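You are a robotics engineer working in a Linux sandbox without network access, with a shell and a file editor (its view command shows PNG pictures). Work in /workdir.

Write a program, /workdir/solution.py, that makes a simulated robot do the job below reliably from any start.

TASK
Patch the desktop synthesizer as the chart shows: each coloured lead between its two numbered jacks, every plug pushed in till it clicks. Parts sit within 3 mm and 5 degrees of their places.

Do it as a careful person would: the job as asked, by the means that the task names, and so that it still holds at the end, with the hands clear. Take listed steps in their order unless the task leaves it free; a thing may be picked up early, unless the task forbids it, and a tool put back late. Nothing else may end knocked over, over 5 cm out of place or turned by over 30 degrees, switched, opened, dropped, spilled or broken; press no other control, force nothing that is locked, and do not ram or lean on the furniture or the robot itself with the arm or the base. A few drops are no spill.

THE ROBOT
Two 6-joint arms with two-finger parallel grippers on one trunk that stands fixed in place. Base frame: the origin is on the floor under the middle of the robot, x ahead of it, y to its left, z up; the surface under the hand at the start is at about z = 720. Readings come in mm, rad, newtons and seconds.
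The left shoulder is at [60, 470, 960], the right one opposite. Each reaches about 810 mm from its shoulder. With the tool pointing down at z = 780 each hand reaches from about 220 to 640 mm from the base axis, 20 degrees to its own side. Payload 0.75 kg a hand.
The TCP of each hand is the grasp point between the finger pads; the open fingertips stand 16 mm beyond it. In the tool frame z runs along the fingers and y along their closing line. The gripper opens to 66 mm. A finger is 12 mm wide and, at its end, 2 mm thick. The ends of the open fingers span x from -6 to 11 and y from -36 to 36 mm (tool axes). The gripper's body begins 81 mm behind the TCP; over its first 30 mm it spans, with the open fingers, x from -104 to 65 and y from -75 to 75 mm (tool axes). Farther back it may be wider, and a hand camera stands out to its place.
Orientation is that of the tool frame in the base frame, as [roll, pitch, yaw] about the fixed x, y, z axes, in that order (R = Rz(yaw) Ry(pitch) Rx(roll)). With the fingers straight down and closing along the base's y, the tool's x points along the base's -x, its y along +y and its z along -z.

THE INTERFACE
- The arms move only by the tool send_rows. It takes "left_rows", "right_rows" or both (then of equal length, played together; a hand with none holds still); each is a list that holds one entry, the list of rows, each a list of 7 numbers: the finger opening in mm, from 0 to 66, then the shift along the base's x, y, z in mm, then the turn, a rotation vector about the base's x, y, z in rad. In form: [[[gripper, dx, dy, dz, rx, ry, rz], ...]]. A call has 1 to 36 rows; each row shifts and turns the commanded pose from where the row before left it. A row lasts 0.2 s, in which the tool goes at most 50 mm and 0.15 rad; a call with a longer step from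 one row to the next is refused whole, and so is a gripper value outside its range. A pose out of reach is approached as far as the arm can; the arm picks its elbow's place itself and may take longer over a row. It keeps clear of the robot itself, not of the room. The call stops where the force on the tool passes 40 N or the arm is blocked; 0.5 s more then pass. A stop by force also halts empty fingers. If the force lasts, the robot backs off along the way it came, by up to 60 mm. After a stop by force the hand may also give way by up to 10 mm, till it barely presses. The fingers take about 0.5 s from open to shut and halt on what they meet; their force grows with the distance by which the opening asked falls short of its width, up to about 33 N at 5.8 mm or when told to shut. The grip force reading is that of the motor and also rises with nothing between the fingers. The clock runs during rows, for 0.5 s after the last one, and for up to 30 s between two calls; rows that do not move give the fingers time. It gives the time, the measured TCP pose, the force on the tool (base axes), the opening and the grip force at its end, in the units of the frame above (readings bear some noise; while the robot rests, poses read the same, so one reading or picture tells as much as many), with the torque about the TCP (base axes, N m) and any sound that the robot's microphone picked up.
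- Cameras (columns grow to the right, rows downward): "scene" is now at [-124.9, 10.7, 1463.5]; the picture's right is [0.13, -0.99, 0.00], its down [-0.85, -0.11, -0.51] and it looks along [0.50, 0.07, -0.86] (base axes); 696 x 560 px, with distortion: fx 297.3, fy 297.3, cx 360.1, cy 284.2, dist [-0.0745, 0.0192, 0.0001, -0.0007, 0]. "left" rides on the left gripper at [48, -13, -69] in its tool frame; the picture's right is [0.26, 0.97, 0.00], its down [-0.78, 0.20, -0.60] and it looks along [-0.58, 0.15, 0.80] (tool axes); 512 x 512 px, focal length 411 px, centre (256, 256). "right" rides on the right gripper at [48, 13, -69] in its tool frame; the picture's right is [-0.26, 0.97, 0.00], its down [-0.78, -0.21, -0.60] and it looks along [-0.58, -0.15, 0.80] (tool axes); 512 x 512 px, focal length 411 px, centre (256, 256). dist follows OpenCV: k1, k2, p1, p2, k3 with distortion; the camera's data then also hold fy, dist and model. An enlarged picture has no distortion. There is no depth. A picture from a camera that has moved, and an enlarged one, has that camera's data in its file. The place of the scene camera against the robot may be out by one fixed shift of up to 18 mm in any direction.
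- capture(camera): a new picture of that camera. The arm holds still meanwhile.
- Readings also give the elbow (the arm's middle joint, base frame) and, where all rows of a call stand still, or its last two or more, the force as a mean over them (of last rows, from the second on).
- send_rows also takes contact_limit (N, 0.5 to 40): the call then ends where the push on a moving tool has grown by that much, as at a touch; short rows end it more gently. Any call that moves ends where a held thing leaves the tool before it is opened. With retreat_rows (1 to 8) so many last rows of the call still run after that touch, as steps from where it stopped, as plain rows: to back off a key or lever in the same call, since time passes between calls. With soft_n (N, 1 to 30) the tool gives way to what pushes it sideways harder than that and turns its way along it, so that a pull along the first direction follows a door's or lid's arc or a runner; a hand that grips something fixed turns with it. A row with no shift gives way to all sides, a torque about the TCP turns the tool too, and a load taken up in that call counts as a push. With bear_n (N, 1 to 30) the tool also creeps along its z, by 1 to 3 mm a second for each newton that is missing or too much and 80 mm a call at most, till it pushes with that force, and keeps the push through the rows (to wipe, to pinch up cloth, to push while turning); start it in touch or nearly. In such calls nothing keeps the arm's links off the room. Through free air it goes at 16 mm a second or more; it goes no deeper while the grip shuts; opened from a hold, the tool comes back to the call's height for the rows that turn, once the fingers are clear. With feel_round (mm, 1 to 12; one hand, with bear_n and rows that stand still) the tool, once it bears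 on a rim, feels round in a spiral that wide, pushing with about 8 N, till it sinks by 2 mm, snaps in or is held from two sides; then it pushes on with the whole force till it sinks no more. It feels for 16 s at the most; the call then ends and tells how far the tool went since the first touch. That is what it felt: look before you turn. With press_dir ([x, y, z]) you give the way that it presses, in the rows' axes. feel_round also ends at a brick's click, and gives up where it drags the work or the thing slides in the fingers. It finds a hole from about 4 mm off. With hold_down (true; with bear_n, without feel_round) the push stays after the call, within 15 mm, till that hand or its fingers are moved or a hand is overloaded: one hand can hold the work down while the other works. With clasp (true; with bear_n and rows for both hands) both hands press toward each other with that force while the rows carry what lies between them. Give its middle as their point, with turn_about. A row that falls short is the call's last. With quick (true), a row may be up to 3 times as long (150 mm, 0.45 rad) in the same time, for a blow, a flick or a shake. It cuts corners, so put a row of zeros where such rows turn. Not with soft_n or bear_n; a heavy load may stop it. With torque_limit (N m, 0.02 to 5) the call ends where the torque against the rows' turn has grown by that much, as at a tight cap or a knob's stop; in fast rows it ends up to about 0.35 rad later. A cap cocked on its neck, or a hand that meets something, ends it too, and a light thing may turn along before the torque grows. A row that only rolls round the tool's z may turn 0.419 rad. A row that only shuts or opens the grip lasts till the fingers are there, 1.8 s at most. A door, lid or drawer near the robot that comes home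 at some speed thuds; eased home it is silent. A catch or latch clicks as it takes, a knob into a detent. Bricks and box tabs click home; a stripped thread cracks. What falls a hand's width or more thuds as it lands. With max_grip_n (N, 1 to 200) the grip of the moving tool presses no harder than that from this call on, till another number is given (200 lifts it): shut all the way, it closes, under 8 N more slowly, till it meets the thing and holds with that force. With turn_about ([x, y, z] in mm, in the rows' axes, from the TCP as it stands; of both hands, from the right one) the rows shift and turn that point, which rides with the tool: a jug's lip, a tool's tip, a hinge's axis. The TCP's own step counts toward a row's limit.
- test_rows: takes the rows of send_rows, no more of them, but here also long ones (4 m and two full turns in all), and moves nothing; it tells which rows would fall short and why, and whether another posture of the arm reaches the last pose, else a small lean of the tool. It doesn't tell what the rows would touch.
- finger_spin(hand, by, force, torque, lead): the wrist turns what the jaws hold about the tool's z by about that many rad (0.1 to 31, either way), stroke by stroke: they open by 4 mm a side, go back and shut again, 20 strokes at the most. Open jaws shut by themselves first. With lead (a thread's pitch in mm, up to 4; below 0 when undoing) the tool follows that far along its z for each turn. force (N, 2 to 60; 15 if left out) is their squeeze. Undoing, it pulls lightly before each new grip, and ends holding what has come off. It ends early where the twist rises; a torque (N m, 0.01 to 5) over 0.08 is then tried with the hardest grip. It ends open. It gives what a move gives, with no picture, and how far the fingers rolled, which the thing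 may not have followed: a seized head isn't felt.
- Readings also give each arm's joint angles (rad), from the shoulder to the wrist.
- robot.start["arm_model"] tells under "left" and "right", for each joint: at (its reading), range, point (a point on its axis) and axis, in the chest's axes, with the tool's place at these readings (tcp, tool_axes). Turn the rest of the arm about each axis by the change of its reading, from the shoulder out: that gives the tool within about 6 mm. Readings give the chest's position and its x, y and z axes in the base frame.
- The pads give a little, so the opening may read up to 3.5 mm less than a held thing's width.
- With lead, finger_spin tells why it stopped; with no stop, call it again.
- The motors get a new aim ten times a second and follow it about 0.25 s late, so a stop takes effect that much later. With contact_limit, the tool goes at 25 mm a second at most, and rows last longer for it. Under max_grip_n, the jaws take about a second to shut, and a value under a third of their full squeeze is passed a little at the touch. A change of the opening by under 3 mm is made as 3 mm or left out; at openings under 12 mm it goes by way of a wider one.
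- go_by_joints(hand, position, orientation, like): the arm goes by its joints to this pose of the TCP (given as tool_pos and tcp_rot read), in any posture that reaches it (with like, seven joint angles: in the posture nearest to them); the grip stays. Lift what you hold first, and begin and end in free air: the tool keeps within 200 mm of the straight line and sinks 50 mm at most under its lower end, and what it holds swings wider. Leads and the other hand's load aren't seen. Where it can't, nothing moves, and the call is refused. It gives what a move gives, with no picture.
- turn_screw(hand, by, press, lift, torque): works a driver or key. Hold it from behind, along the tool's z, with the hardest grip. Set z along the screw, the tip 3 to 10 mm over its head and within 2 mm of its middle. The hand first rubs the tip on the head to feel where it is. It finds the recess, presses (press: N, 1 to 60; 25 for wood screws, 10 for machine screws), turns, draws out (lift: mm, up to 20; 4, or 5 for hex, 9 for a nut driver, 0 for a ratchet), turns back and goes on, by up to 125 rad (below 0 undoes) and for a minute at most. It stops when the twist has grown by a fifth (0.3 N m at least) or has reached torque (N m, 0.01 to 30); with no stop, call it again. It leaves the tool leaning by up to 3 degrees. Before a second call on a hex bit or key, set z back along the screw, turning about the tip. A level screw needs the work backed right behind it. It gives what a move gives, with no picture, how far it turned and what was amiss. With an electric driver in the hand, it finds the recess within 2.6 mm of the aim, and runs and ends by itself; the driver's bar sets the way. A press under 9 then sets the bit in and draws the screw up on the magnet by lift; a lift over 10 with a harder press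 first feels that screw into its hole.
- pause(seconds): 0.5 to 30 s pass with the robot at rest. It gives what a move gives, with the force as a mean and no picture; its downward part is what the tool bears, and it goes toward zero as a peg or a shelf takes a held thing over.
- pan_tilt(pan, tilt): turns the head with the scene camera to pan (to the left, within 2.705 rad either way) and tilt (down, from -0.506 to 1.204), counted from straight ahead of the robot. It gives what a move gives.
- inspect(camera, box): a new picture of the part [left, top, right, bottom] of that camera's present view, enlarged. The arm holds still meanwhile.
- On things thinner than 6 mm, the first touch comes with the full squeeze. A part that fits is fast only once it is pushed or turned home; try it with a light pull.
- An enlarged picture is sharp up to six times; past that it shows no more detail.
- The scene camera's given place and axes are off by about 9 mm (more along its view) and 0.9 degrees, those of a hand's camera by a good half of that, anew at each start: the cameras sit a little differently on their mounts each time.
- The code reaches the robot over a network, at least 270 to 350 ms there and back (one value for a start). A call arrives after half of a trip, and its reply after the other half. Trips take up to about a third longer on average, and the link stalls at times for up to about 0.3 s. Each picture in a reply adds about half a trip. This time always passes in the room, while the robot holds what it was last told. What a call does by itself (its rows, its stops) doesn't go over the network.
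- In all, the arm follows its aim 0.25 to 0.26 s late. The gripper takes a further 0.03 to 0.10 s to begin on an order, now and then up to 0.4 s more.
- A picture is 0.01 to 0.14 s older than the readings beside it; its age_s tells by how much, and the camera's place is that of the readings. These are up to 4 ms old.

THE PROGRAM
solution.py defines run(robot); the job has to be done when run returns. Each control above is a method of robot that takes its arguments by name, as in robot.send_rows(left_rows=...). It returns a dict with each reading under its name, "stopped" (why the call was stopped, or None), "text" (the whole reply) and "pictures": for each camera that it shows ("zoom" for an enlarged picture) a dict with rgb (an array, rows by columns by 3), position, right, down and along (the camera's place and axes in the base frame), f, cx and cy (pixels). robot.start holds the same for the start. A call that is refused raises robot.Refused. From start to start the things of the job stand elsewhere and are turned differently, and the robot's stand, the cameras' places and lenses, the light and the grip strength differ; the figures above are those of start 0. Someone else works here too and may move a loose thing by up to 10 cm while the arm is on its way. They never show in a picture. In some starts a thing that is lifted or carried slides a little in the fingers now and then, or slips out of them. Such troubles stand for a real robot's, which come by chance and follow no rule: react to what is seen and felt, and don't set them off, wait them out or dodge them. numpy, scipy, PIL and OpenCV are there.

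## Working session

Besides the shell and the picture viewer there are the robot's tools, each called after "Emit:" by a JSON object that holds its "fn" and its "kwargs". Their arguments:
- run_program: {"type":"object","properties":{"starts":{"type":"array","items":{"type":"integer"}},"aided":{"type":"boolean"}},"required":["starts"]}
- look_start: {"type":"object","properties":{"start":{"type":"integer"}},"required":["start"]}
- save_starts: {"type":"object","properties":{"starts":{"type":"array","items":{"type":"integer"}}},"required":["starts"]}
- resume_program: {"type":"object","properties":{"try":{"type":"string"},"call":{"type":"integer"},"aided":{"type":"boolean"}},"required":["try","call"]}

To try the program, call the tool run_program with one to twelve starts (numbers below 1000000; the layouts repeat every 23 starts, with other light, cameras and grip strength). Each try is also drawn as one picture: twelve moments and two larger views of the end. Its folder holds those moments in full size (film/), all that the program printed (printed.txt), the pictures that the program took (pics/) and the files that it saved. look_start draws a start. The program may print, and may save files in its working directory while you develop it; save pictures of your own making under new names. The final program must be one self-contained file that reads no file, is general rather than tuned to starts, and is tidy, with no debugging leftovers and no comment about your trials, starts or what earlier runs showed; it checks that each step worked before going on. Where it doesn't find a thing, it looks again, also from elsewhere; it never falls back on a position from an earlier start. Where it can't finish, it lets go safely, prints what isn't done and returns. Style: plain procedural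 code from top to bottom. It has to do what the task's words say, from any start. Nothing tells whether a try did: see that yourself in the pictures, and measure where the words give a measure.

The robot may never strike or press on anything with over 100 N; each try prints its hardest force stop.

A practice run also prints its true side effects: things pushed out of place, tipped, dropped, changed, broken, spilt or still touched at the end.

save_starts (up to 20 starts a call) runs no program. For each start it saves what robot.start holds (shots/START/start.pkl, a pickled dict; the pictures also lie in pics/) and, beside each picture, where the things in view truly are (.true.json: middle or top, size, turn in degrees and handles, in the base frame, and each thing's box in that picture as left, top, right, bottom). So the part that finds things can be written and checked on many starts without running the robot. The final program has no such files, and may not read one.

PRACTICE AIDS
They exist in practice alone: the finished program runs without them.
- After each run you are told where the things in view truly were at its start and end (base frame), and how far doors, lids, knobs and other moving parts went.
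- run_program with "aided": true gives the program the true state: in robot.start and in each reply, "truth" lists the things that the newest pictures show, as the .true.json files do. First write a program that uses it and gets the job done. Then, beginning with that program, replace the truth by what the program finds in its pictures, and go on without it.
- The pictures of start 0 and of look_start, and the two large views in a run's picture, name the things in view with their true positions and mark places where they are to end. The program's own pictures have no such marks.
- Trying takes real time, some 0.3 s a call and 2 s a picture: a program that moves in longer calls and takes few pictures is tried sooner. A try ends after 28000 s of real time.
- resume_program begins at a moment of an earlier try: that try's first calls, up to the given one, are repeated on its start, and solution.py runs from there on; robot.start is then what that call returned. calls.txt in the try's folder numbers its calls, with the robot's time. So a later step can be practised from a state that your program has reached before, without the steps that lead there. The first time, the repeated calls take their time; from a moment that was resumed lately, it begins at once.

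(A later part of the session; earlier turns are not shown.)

```bash
cd /workdir && cat src/g_job.py dev/tune.py dev/trace.py
```

```text
# ---------------------------------------------------------------- the job

def find_job(robot):
    """Find the synthesizer and read the chart, from several turns of the head if need be; None if that fails."""
    for pan, tilt, box in [(0, 0.9, [150, 200, 550, 360]), (0, 0.85, [90, 170, 610, 420]), (0.15, 0.95, [90, 120, 610, 420]),
                           (-0.15, 0.95, [90, 120, 610, 420])]:
        robot.pan_tilt(pan=float(pan), tilt=tilt)
        head = camera_of(robot.capture(camera="scene")["pictures"]["scene"])
        synth = find_synth(scene_camera(robot, box))
        if synth is None:
            continue
        head = nudged(head, synth["levelling"])
        cam = scene_camera(robot, box_around(head, synth, (150, -260, 100), (190, 260, 290)))
        chart = read_chart(nudged(cam, synth["levelling"]), synth)
        if chart is not None:
            return {"robot": robot, "head": head, "synth": synth, "board": synth, "chart": chart, "home": set(), "tries": {}}
    return None


def survey(job):
    """A new picture of the board; follows the synthesizer if it has moved. Returns whether that was seen."""
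    synth = job["synth"]
    cam = nudged(scene_camera(job["robot"], box_around(job["head"], job["board"], *BOARD)), synth["levelling"])
    job["cam"], job["images"] = cam, {}
    found = find_synth(cam, synth)
    if found is not None and np.abs(synth_point(found, JACKS) - synth_point(synth, JACKS)).max() > 1.2:
        job["synth"] = found
    return found is not None


def image_of(job, colour):
    if colour not in job["images"]:
        job["images"][colour] = likeness(job["cam"], colour, depth_of(job["cam"], job["synth"]["place"]))
    return job["images"][colour]


def lead_state(job, colour):
    """What the newest survey shows of a lead: its empty jacks, its loose plugs, and its plugs that aren't home."""
    cam, synth, image = job["cam"], job["synth"], image_of(job, colour)
    seen = {jack: plug_in_jack(cam, image, synth, jack) for jack, wanted in job["chart"].items() if wanted == colour}
    empty = [jack for jack, plug in seen.items() if plug is None]
    loose = plugs_on_board(cam, image, synth, job["board"]) if empty else []
    for plug in filter(None, seen.values()):
        behind = on_level(cam, project(cam, plug["t"]), synth["place"][2] + LYING)
        loose = [other for other in loose if np.linalg.norm(other["t"] - behind) > 14]
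    for jack, plug in seen.items():
        if plug is None and len(loose) >= len(empty) or plug is not None and gap_of(synth, plug) > 3:
            job["home"].discard(jack)
    empty = [jack for jack in empty if jack not in job["home"]]
    return empty, loose[:len(empty)], {jack: plug for jack, plug in seen.items() if plug and jack not in job["home"]}


def pairing_cost(synth, plug, jack, loose, empty):
    """Low where taking this plug to this jack first neither drags, crosses nor covers the lead's other plug."""
    goal = jack_plug(synth, jack)["t"]
    cost = 0.1 * np.linalg.norm(plug["t"] - goal)
    for other in loose:
        if other is not plug:
            cost += max(np.linalg.norm(other["t"] - goal) - 150, 0)
            cost += 100 * ((plug["t"][1] > other["t"][1]) != (jack == min(empty)))
            cost += 80 * (abs(in_synth(synth, other["t"])[1] - JACKS[jack, 1]) < 25)
    return cost


def best_arm(job, arms, plug, jack):
    """The arm that can both take this plug and push it into this jack most easily, or None."""
    synth, able = job["synth"], []
    for arm in arms:
        grips = grips_for(arm, synth, plug)
        poses = plugging_poses(arm, synth, in_hand(plug, *grips[0]), jack, job["home"]) if grips else []
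        if poses:
            across = -arm["side"] * (plug["t"][1] + 2 * jack_plug(synth, jack)["t"][1]) / 3000
            able.append((poses[0][0] + across + 0.4 * job["tries"].get((jack, arm["hand"]), 0), arm))
    return min(able, key=lambda entry: entry[0])[1] if able else None


def free_spots(job, colour, near):
    """Places on the board where a plug can be laid clear of the other leads, the nearest to a point first."""
    synth, grid = job["synth"], board_grid(job["board"])
    others = np.max([image_of(job, name) for name in set(job["chart"].values()) - {colour}], 0)
    clutter = cv2.blur(sample(others, project(job["cam"], grid))[..., 0], (19, 31))[25:-20:5, 15:-15:5]
    grid = grid[25:-20:5, 15:-15:5]
    cost = 1500 * clutter + 0.3 * np.linalg.norm(grid - near, axis=2) + 1e6 * (in_synth(synth, grid)[..., 0] > -70)
    return [plug_at(grid.reshape(-1, 3)[k], synth["yaw"]) for k in np.argsort(cost, None)[:400] if cost.flat[k] < 1e6]


def pass_over(job, arms, colour, plug, jack):
    """Move a plug that no arm can take straight to its jack to a place from where one can."""
    synth = job["synth"]
    spots = free_spots(job, colour, (plug["t"] + jack_plug(synth, jack)["t"]) / 2)
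    for facing in (1, -1):
        for arm in arms:
            grips = grips_for(arm, synth, plug, facing=facing)
            for spot in spots if grips else []:
                spot = dict(spot, R=turn([0, 0, yaw_of(plug) * 0.5 * (facing < 0)]) @ spot["R"])
                if elbow_at(arm, synth, *tool_for(in_hand(plug, *grips[0]), spot)) and best_arm(job, arms, spot, jack):
                    held = take_plug(arm, synth, colour, plug, BOARD_GRIPS, facing, job["tries"][jack] // 3)
                    if held is not None:
                        carry(arm, synth, raised(tool_for(held, spot), 60))
                        put_down(arm, synth, held, spot)
                    park(arm)
                    return


def fit_one(job, arms, colour, plug, jack, in_jack):
    """One try at getting a plug home, from the board or from where it sticks in its jack."""
    arm = best_arm(job, arms, plug, jack)
    job["tries"][jack] = job["tries"].get(jack, 0) + 1
    if arm is None:
        if not in_jack:
            pass_over(job, arms, colour, plug, jack)
        return
    tries = job["tries"][jack, arm["hand"]] = job["tries"].get((jack, arm["hand"]), 0) + 1
    if tries == 3:
        calibrate(arm, job["synth"])
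    held = take_plug(arm, job["synth"], colour, plug, JACK_GRIPS if in_jack else BOARD_GRIPS, 1, (tries - 1) // 2)
    if held is not None:
        if in_jack:
            outcome = push_pin(arm, job["synth"], held, jack, np.zeros(3))
        else:
            outcome = plug_in(arm, job, colour, held, jack)
        if outcome in ("held", "lost") and arm["width"] > 3:
            put_down(arm, job["synth"], held, free_spots(job, colour, plug["t"])[0])
        else:
            let_go(arm)
        if outcome in ("home", "stuck"):
            seen = see_plug(arm, job["synth"], colour, jack_plug(job["synth"], jack), 8)
            if outcome == "home" or in_jack and seen is not None and gap_of(job["synth"], seen) < 0.8:
                job["home"].add(jack)
    park(arm)


def work_on_lead(job, arms, colour):
    """Do the next thing that a lead needs; returns whether there was anything that could be done."""
    empty, loose, short = lead_state(job, colour)
    tasks = [(-1, plug, jack) for jack, plug in short.items()]
    tasks += [(pairing_cost(job["synth"], plug, jack, loose, empty), plug, jack) for plug in loose for jack in empty]
    tasks = [task for task in tasks if job["tries"].get(task[2], 0) < 7]
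    if tasks:
        _, plug, jack = min(tasks, key=lambda task: task[0] + 60 * max(job["tries"].get(task[2], 0) - 1, 0))
        fit_one(job, arms, colour, plug, jack, jack in short)
    return bool(tasks)


def patch(job, arms):
    """Patch the leads from the middle of the board outwards, until a survey shows nothing more to do."""
    survey(job)
    offsets = {colour: abs(sum(in_synth(job["synth"], plug["t"])[1] for plug in lead_state(job, colour)[1]))
               for colour in set(job["chart"].values())}
    order = sorted(offsets, key=offsets.get)
    while any(work_on_lead(job, arms, colour) for colour in order):
        survey(job)


def run(robot):
    arms = [make_arm(robot, hand) for hand in ("left", "right")]
    for arm in arms:
        park(arm)
    job = find_job(robot)
    if job is None:
        print("Not done: the synthesizer or its chart was not found.")
        return
    able = [arm for arm in arms if calibrate(arm, job["synth"]) or calibrate(arm, job["synth"])]
    try:
        patch(job, able)
    except robot.Refused as refusal:
        print("The robot refused a move:", refusal)
        for arm in arms:
            let_go(arm)
            park(arm)
    for jack in sorted(set(job["chart"]) - job["home"]):
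        print(f"Not done: the {job['chart'][jack]} plug is not home in jack {jack + 1}.")
    if len(job["home"]) == len(job["chart"]):
        print("All leads are patched and every plug has clicked home.")


def shake(arm, change, swing):
    place, axes = commanded_pose(arm)
    q, steps = joints_for(arm, place, axes, model=chain), []
    if q is None:
        return False
    for share in (-1, 1, -0.8, 0.55, -0.3, 0):
        goal, goal_axes, _ = chain(arm, q + change + share * swing)
        steps += [np.r_[goal - place, turn_to(goal_axes, axes)], np.zeros(6)]
        place, axes = goal, goal_axes
    return not send(arm, steps[:-1])["stopped"]


def lead_of(arm):
    return joints_for(arm, *commanded_pose(arm), model=chain) - arm["q"]


def push_pin(arm, synth, held, jack, aim):
    V = TUNE["V"]
    pin, clicks, moving = pin_at(arm, synth, held, jack), arm["clicks"], np.ones(6)
    depth, stride, force, inside, lead = pin[0], 0.0, 0.0, False, np.zeros(6)
    wiggle = 0
    for k in range(36):
        short, depth = stride - (pin[0] - depth), pin[0]
        jacobian, change, way = pin_jacobian(arm, synth, held), np.zeros(6), np.array([1.0, 0, 0])
        along = tool_pose(arm)[1] @ held["R"][:, 0] @ turn([0, 0, synth["yaw"]])
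        forward = np.sign(joint_steps(jacobian, np.eye(6)[0], np.ones(6)))
        if not inside and depth > 2.8:
            aim, inside = pin * [1, 1, 0.4], True
            moving[1:3] = V in (3, 4)
            change = JOINT_FRICTION * (np.sign(joint_steps(jacobian, np.eye(6)[0], moving).round(6)) * (V != 3) - arm["drift"])
        more = max(np.clip(3 * short / max(stride, 1), -2, 3 if force < 10 else 2), -force) if depth > -0.8 else 0.0
        force, stride = force + more, 2.2 if depth < 7 else 1.0
        if force > (25 if inside else 12 if depth > 1 else 7) or depth > 15.5:
            break
        if np.linalg.norm(arm["slack"][:3]) > 72:
            way -= unit(jacobian[:3, 0]) * unit(jacobian[:3, 0])[0]
        bend = way @ jacobian[:3] * more / 1000 / JOINT_STIFFNESS
        twist = np.r_[stride - short * (depth > -0.8), 0.5 * (aim - pin)[1:] * [not inside, 1],
                      np.clip(0.5 * np.cross(along, [1, 0, 0]), -0.03, 0.03)]
        steps = joint_steps(jacobian, twist, moving)
        if inside:
            wiggle += force > 9 and V == 2
            low = aim[2] + 0.9 * np.sin(wiggle * np.pi / 2.5) - (pin[2] - 18 * along[2])
            jacobian[2] += 18 * jacobian[4]
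            if V in (1, 2):
                twist[2], twist[4] = np.clip(0.8 * low, -1, 1), 0
                weights = np.array([1, 1, 2, 0.5, 10, 40])
                steps = np.linalg.lstsq(weights[:, None] * jacobian * moving, weights * twist, rcond=1e-6)[0]
            else:
                twist[2] = np.clip(0.8 * low, -1, 1)
                steps = joint_steps(jacobian, twist, moving)
        lead += bend
        total = change + bend + steps
        if not (shake(arm, total, TUNE["size"] * JOINT_FRICTION * forward) if inside and V == 3 else bend_joints(arm, total)):
            lead[:] = 0
            break
        pin = pin_at(arm, synth, held, jack)
        if arm["clicks"] > clicks:
            break
    bend_joints(arm, -lead)
    return "home" if arm["clicks"] > clicks and pin[0] > 8 else "stuck" if inside else "missed"


TUNE={'n':0}; _rng=np.random.default_rng()
_tp=take_plug
def take_plug(arm,*a):
    if not TUNE.get('bag'): TUNE['bag']=list(_rng.permutation([1,2,3,4]))
    TUNE.update(V=int(TUNE['bag'].pop()),size=float(_rng.choice([1.0,1.5])))
    return _tp(arm,*a)


import pickle,time as _time
np.set_printoptions(precision=1,suppress=True,linewidth=200)
_T0=_time.time(); _L={'n':0,'log':[],'cam':None,'calls':0,'dump':True}
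_out=open('trace.txt','w',buffering=1)
def _p(*a): print(*a,file=_out)
def _bare(a): return {k:v for k,v in a.items() if k not in('robot','images')}
def _dump(tag,**kw):
    _L['n']+=1
    if _L['dump']: pickle.dump(kw,open('%03d_%s.pkl'%(_L['n'],tag),'wb'))
    return '#%d'%_L['n']
def _wrap(name,after,before=None):
    f=globals()[name]
    def g(*a,**k):
        if before: before(*a,**k)
        r=f(*a,**k); after(r,*a,**k); return r
    globals()[name]=g
def _clear(*a,**k): _L['log']=[]
def _lg(): return ' '.join(_L['log'])
def _pl(s,p): return None if p is None else '%s y%d p%d'%(in_synth(s,p['t']),round(np.degrees(yaw_of(p)-s['yaw'])),round(np.degrees(np.arcsin(p['R'][2,0]))))
_wrap('search_plug',lambda r,*a: _L['log'].append('s%.2f'%r[1]))
_wrap('fit_plug',lambda r,*a: _L['log'].append('f%.2f'%r[1]))
_wrap('hand_camera',lambda r,*a: _L.update(cam=r))
_wrap('fit_mount',lambda r,s: _p('  mount',r[0]['t'],'%.2f'%r[1]))
def _ss(r,arm,synth,cam,gate=14):
    d=np.linalg.norm(tool_pose(arm)[0]-_L['pose']); _L['log'].append('n%d d%.1f'%(r,d))
    if gate>14: _p('  view',r,'d%.1f'%d,_dump('cal',cam=cam,arm=_bare(arm),synth=synth))
    elif arm['opening']==0: _p('  look n%d d%.1f'%(r,d),_dump('look',cam=cam,arm=_bare(arm),synth=synth))
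_wrap('sight_synth',_ss,lambda arm,*a: _L.update(pose=tool_pose(arm)[0]))
_wrap('calibrate',lambda r,arm,s: _p('calibrate',arm['hand'],r,[round(float(np.abs(view_misses(arm,v,arm['errors'])).mean()),2) for v in arm['views']],arm['errors'][10:13]))
_wrap('see_plug',lambda r,arm,s,c,p,reach: _p('  see',reach,_pl(s,r),_lg(),_dump('see%d_%s'%(reach,c),cam=_L['cam'],arm=_bare(arm),synth=s,colour=c,plug=p,reach=reach,result=r)),_clear)
_wrap('see_held',lambda r,arm,c,h: _p('  held w%.1f'%arm['width'],h['t'],'->',r and (r['t'],round(np.degrees(np.arcsin(r['R'][2,0])))),_lg(),_dump('held_'+c,cam=_L['cam'],arm=_bare(arm),colour=c,held=h,result=r)),_clear)
def _sp(r,arm,s,h,j,*a):
    _L['slide']=None; _p('  slide 1',r,' | '.join(_L['steps']),'end',pin_at(arm,s,h,j)); _dump('push',log=_L['plog'],arm=_bare(arm),synth=s,held=h,jack=j,result=r,tune=dict(globals().get('TUNE',{})))
def _sb(arm,s,h,j,*a): _L.update(slide=(s,h,j),plog=[dict(q=arm['q'],aim=commanded_pose(arm),F=arm['force'],drift=arm['drift'])],steps=['elbow %.2f %s w%.1f'%(arm['q'][2],pin_at(arm,s,h,j),arm['width'])])
_wrap('push_pin',_sp,_sb)
def _send(r,arm,*a,**k):
    if _L.get('slide'):
        import sys; fr=sys._getframe(2)
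        while fr.f_code.co_name!='push_pin': fr=fr.f_back
        fr=fr.f_locals
        _L['plog'].append(dict(q=arm['q'],aim=commanded_pose(arm),F=arm['force'],force=fr.get('force'),drift=arm['drift'],truth=r.get('truth'),heard=r.get('heard'),T=r.get(arm['hand']+'_ft_torque'),w=arm['width'],t=r.get('time_s')))
        _L['steps'].append('%.1f %.1f %.1f f%d F%d'%(*pin_at(arm,*_L['slide']),fr.get('force',-1),np.linalg.norm(arm['force']))+(' '+str(r['heard']) if r.get('heard') else ''))
    elif r.get('heard'): _p('  HEARD',r['heard'])
    if r['stopped']: _p('  STOPPED',r['stopped'][:100])
_wrap('send',_send)
_wrap('move',lambda r,arm,*a,**k: r or _p('  MOVE FAILED',a[0][-1][0]))
_wrap('glide',lambda r,arm,pose,offs: r or _p('  GLIDE FAILED',pose[0]+offs[-1]-tool_pose(arm)[0]))
_wrap('survey',lambda r,job: _p('survey',r,job['synth']['place'],'%.2f'%np.degrees(job['synth']['yaw']),'t%d'%(_time.time()-_T0),'call',_L['calls'],_dump('survey',job=_bare(job))))
def _ls(r,job,c):
    if r[0] or r[2]: _p(' lead',c,'empty',[j+1 for j in r[0]],[_pl(job['synth'],p)+' %.2f'%p['score'] for p in r[1]],{j+1:_pl(job['synth'],p) for j,p in r[2].items()})
_wrap('lead_state',_ls)
_wrap('fit_one',lambda r,job,arms,c,p,j,ij: 0,lambda job,arms,c,p,j,ij: _p('== %s %d in_jack %s'%(c,j+1,ij),_pl(job['synth'],p)))
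_wrap('take_plug',lambda *a: 0,lambda arm,*a: _p('  arm',arm['hand'],a[4:]))
_wrap('put_down',lambda r,arm,s,h,spot: _p('  PUT DOWN',_pl(s,spot)))
_wrap('find_job',lambda r,robot: _p('job',r and (r['synth'],r['chart'])))
_run=run
def run(robot):
    for name in ('send_rows','capture','inspect','pan_tilt'):
        def wrap(f):
            def g(**k):
                r=f(**k); _L['calls']+=1; return r
            return g
        setattr(robot,name,wrap(getattr(robot,name)))
    _run(robot)
```

```bash
cd /workdir && cat src/c_calib.py src/d_plug.py
```

```text
# ---------------------------------------------------------------- calibration

def finger_outline(width):
    """Points and directions along the outline of both open fingers, in the tool frame."""
    edge = np.r_[[0] * 16, [2] * 8, [3] * 12]
    share = np.r_[np.linspace(0.2, 0.95, 16), np.linspace(0.12, 0.88, 8), np.linspace(0.06, 0.7, 12)][:, None]
    corners = (FINGER_OUTLINE + [0, width / 2, 0]) * np.array([[[1, 1, 1]], [[1, -1, 1]]])
    along = (corners[:, edge + 1] - corners[:, edge])
    return (corners[:, edge] + share * along).reshape(-1, 3), (along * [[[-1]], [[1]]]).reshape(-1, 3)


def pixel_normals(cam, points, along):
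    pixels = project(cam, points)
    return pixels, unit((project(cam, points + 0.001 * along) - pixels)[:, ::-1] * [1, -1])


def fit_mount(shots):
    """How the hand's camera really sits against the fingers, from pictures at several openings."""
    grid = np.mgrid[-15:15.1:1.25, -15:15.1:1.25, -15:15.1:1.25].reshape(3, -1).T
    score = -0.0004 * (grid ** 2).sum(1)
    for cam, width in shots:
        points, along = finger_outline(width)
        normals = pixel_normals(cam, points, along)[1]
        light = np.log(smooth(cam, 2.5).max(2) + 20)
        pixels = project(cam, points - grid[:, None])
        score += np.minimum(sample(light, pixels + 5 * normals) - sample(light, pixels - 5 * normals), 0.6).mean((1, 2))
    change, sizes = np.r_[grid[score.argmax()], 0, 0, 0], np.array([5, 5, 5, 0.007, 0.007, 0.007])
    for reach in (8, 4, 2):
        seen = []
        for cam, width in shots:
            points, along = finger_outline(width)
            pixels, normals = pixel_normals(nudged(cam, change), points, along)
            offset, strength = find_edges(smooth(cam), pixels, normals, reach)
            good = (strength > 6) & in_picture(cam, pixels)
            seen.append((cam, points[good], (pixels + offset[:, None] * normals)[good], normals[good]))

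        def misses(change):
            gaps = [((project(nudged(cam, change), points) - at) * normals).sum(1) for cam, points, at, normals in seen]
            return np.r_[np.concatenate(gaps) / (0.3 * reach), change / sizes]

        fit = least_squares(misses, change, loss="soft_l1", x_scale=sizes)
        change = fit.x
    fitted = nudged(shots[0][0], change)
    return {"t": fitted["t"], "R": fitted["R"]}, np.sum(np.abs(fit.fun[:-6]) < 1.5) / (len(shots) * len(along))


def synth_point(synth, local):
    """From the synthesizer's frame (origin in the middle of the jack row, x into the jacks) to the room."""
    return synth["place"] + np.asarray(local, float) @ turn([0, 0, synth["yaw"]]).T


def match_marks(cam, marks, gate):
    """Pair the ovals of a picture with the synthesizer's marks, which may be seen up to gate pixels off."""
    ovals = find_ovals(cam["rgb"])
    expected = project(cam, marks)
    sizes = MARK_SIZES * cam["f"] / np.maximum(depth_of(cam, marks), 1)
    alike = np.abs(ovals[:, 2, None] / sizes - 1) < 0.25
    gaps = ovals[:, None, :2] - expected
    best = (-np.inf, np.zeros(0, int), np.zeros((0, 2)))
    for i, k in zip(*np.nonzero(alike & (np.linalg.norm(gaps, axis=2) < gate))):
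        apart = np.where(alike, np.linalg.norm(gaps - gaps[i, k], axis=2), np.inf)
        paired = apart.min(1) < 3 + np.linalg.norm(ovals[:, :2] - ovals[i, :2], axis=1) * min(0.14, gate / 300)
        missing = in_picture(cam, expected + gaps[i, k], sizes[:, None] / 2) & (apart.min(0) > sizes)
        score = paired.sum() - 0.7 * missing[16:].sum() * (gate > sizes.max()) - 0.9 * np.linalg.norm(gaps[i, k]) / gate
        if score > best[0]:
            best = (score, apart.argmin(1)[paired], ovals[paired, :2])
    return best[1:]


def view_misses(arm, view, errors):
    q, cam, marks, pixels = view
    gaps = (project(in_room(cam, *true_chain(arm, q, errors)[:2]), marks) - pixels) * 410 / cam["f"]
    return gaps.ravel()


def refit_arm(arm):
    """Fit the arm's errors to its views of the synthesizer; views from postures like the present one count most."""
    weights = [1.7 / np.sqrt(1 + np.sum((view[0] - arm["q"]) ** 2) / 0.25 ** 2) for view in arm["views"]]
    weights[-1] *= 1.5

    def misses(scaled):
        gaps = [view_misses(arm, view, scaled * ERROR_SIZES) * w for view, w in zip(arm["views"], weights)]
        return np.concatenate([gap / (1 + (gap / 2) ** 2) ** 0.25 for gap in gaps] + [scaled])

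    arm["errors"] = least_squares(misses, arm["errors"] / ERROR_SIZES, max_nfev=8).x * ERROR_SIZES


def sight_synth(arm, synth, cam, gate=14):
    """Use the rings and discs in a hand picture to improve the arm's model; returns how many were seen."""
    marks = synth_point(synth, MARKS)
    which, pixels = match_marks(in_room(cam, *tool_pose(arm)), marks, gate * cam["f"] / 410)
    if len(which) >= 2:
        view = (arm["q"].copy(), dict(cam, rgb=None), marks[which], pixels)
        arm["views"] = arm["views"][:5] + arm["views"][5:][-14:] + [view]
        refit_arm(arm)
    return len(which)


def jacks_off(arm, synth, shots):
    """By how many jacks the row truly goes on past the end at which the arm's model has it; None if unclear."""
    places = MARKS[[0, 16] if arm["side"] > 0 else [15, 31]] + np.outer([-1, 0, 1, 2], [0, 28 * arm["side"], 0])[:, None]
    counts = np.zeros(4)
    for q, cam in shots:
        cam, ovals = in_room(cam, *true_chain(arm, q)[:2]), find_ovals(cam["rgb"])
        apart = np.linalg.norm(project(cam, synth_point(synth, places))[:, :, None] - ovals[:, :2], axis=3)
        counts += (apart < 5).any(2).sum(1)
    last = max(np.flatnonzero(counts >= 2), default=3)
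    return last - 1 if last < 3 else None


def calibrate(arm, synth):
    """Learn how the hand's camera sits and where the arm truly goes; keeps what it knew if the views don't agree."""
    side, known = arm["side"], {name: arm[name] for name in ("views", "errors", "mount")}

    def go(x, y, z, pitch, roll=0.0):
        for nearer in range(0, 140, 10):
            pose = synth_point(synth, [x - nearer, (y + nearer / 2) * side, z]), tool_axes(synth["yaw"], pitch, roll * side)
            if elbow_at(arm, synth, *pose):
                return move(arm, [pose], 66, 35)

    arm["views"], arm["errors"] = [], np.zeros(len(ERROR_SIZES))
    go(-110, 200, 55, 0)
    shots = [(hand_camera(arm), arm["width"])]
    set_opening(arm, 44)
    mount, share = fit_mount(shots + [(hand_camera(arm), arm["width"])])
    if share > 0.4:
        arm["mount"] = mount
    shots = []
    for pose in [(-15, 210, 120, 0), (-110, 180, 100, PITCH), (-20, 160, 90, 0), (-60, 150, 35, 0.5), (-40, 90, 50, PITCH, -0.2)]:
        if go(*pose):
            shots.append((arm["q"], hand_camera(arm)))
            sight_synth(arm, synth, shots[-1][1], [130, 50, 35][min(len(arm["views"]), 2)])
    off = jacks_off(arm, synth, shots)
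    if off:
        shift = synth_point(synth, [0, -28 * off * side, 0]) - synth["place"]
        arm["views"] = [(q, cam, marks + shift, pixels) for q, cam, marks, pixels in arm["views"]]
        arm["errors"][10:13] += shift
        refit_arm(arm)
    park(arm)
    misses = [np.abs(view_misses(arm, view, arm["errors"])).mean() for view in arm["views"]]
    if off is not None and len(misses) >= 4 and max(misses) < 2.5:
        return True
    arm.update(known)
    return False
# ---------------------------------------------------------------- measuring a plug

def plug_parts():
    angles = np.linspace(0, 2 * np.pi, 24, endpoint=False)
    return [np.array([[station, radius * np.cos(a), radius * np.sin(a)] for station, radius in part for a in angles])
            for part in PLUG_PROFILE]


def plug_at(place, yaw):
    """A plug is a dict: place t of its body's middle and axes R, with x towards the pin."""
    return {"t": np.array(place, float), "R": turn([0, 0, yaw])}


def yaw_of(plug):
    return np.arctan2(plug["R"][1, 0], plug["R"][0, 0])


def plug_pixels(cam, plug, local):
    return project(cam, plug["t"] + local @ plug["R"].T)


def plug_outline(cam, plug):
    """The part of a plug's outline that the fingers leave free: points in its own frame, pixels, outward normals."""
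    parts, scale = plug_parts(), cam["f"] / depth_of(cam, plug["t"])
    shapes = [plug_pixels(cam, plug, part).astype(np.float32) for part in parts]
    covered = np.zeros(cam["rgb"].shape[:2], np.uint8)
    for shape in shapes + cam.get("fingers", []):
        cv2.fillConvexPoly(covered, cv2.convexHull((shape * 16).astype(np.int32)), 255, shift=4)
    found = []
    for part, shape in zip(parts[:3], shapes):
        ring = cv2.convexHull(shape, returnPoints=False)[:, 0]
        ring = np.r_[ring, ring[0]]
        sides = np.diff(shape[ring], axis=0)
        way = np.r_[0, np.cumsum(np.linalg.norm(sides, axis=1))]
        stops = np.arange(0.01, way[-1], 0.7 * scale)
        points = np.column_stack([np.interp(stops, way, column) for column in part[ring].T])
        found.append(np.c_[points, unit(sides[:, ::-1] * [1, -1])[np.searchsorted(way, stops) - 1]])
    points, normals = np.split(np.vstack(found), [3], axis=1)
    pixels = plug_pixels(cam, plug, points)
    beside = sample(covered, pixels + np.array([1.5, 1.5 + 0.6 * scale])[:, None, None] * normals)
    free = (beside == 0).all((0, 2)) & in_picture(cam, pixels)
    return points[free], pixels[free], normals[free]


def fit_plug(cam, plug, sizes, reaches):
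    """Fit a plug's pose to the edges in a picture; also returns the share of its outline that was found."""
    image, change, scale = smooth(cam), np.zeros(6), cam["f"] / depth_of(cam, plug["t"])
    for reach in reaches:
        points, pixels, normals = plug_outline(cam, nudged(plug, change))
        offset, strength = find_edges(image, pixels, normals, max(reach * scale, 1.5))
        good, edges = strength > 3, pixels + offset[:, None] * normals

        def misses(scaled):
            gaps = ((plug_pixels(cam, nudged(plug, scaled * sizes), points) - edges) * normals).sum(1)
            return np.r_[gaps[good] / scale / (0.3 * reach), scaled]

        fit = least_squares(misses, change / sizes, loss="soft_l1", max_nfev=15)
        change = fit.x * sizes
    return nudged(plug, change), np.sum(np.abs(fit.fun[:-6]) < 1.7) / max(len(points), 30)


def best_fit(cam, guesses, sizes, reaches):
    """The best fit from these guesses; if none is good, also from guesses slid along the plug."""
    fits = []
    for slide in (0, -2.5, 2.5, -5, 5):
        fits += [fit_plug(cam, dict(guess, t=guess["t"] + slide * guess["R"][:, 0]), sizes, reaches) for guess in guesses]
        if max(share for _, share in fits) > 0.68:
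            break
    return max(fits, key=lambda fit: fit[1])


def ramp(values, low, high):
    return np.clip((values - low) / (high - low), 0, 1)


def likeness(cam, colour, distance):
    """For each pixel, how much it looks like a lead of this colour that is about this far away."""
    hue, saturation, value = cv2.split(cv2.cvtColor(smooth(cam) / 255, cv2.COLOR_RGB2HSV))
    if colour == "white":
        shrink = distance / cam["f"] / 2
        small = cv2.resize((value * 255).astype(np.uint8), None, fx=shrink, fy=shrink, interpolation=cv2.INTER_AREA)
        ground = cv2.resize(cv2.medianBlur(small, 25), value.shape[::-1]) / np.float32(255)
        return ramp(value / np.maximum(ground, 0.2), 1.2, 1.45) * ramp(saturation, 0.32, 0.22)
    low, high = HUES[colour]
    apart = np.abs((hue - (low + high) / 2 + 180) % 360 - 180)
    return ramp((high - low) / 2 - apart, -2, 2) * ramp(saturation, 0.3, 0.46) * ramp(value, 0.06, 0.12)


def search_plug(cam, image, plug, shifts, turns):
    """The best place for a plug in a likeness image, among all shifts and turns of a guess, and its score."""
    axes = np.array([turn(vector) @ plug["R"] for vector in turns])
    ray, along = unit(plug["t"] - cam["t"]), axes[:, :, 0]
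    across = np.cross(along, ray)
    bulge = PLUG_RADIUS * np.abs(along @ ray) / np.maximum(np.linalg.norm(across, axis=1), 0.3)
    stations = PLUG_PATTERN[:, 0] + bulge[:, None] * PLUG_PATTERN[:, 2]
    points = stations[..., None] * along[:, None] + PLUG_PATTERN[:, 1, None] * unit(across)[:, None]
    scores = sample(image, project(cam, plug["t"] + shifts[:, None, None] + points))[..., 0] @ PLUG_PATTERN[:, 3]
    weights = np.maximum(scores - scores.max() + 0.02, 0)
    best = np.unravel_index(scores.argmax(), scores.shape)
    weights *= along @ along[best[1]] > 0.9
    place = plug["t"] + weights.sum(1) @ shifts / weights.sum()
    vector = weights.sum(0) @ Rotation.from_matrix(axes @ axes[best[1]].T).as_rotvec() / weights.sum()
    return {"t": place, "R": turn(vector) @ axes[best[1]]}, scores.max()


def grid_of(first, second, reach, step):
    """Shifts in the plane of two directions."""
    steps = np.arange(-reach, reach + 0.01, step)
    return (steps[:, None, None] * np.asarray(first) + steps[:, None] * np.asarray(second)).reshape(-1, 3)


def turns_about(axis, low, high, step):
    return np.outer(np.radians(np.arange(low, high + 0.01, step)), axis)
```

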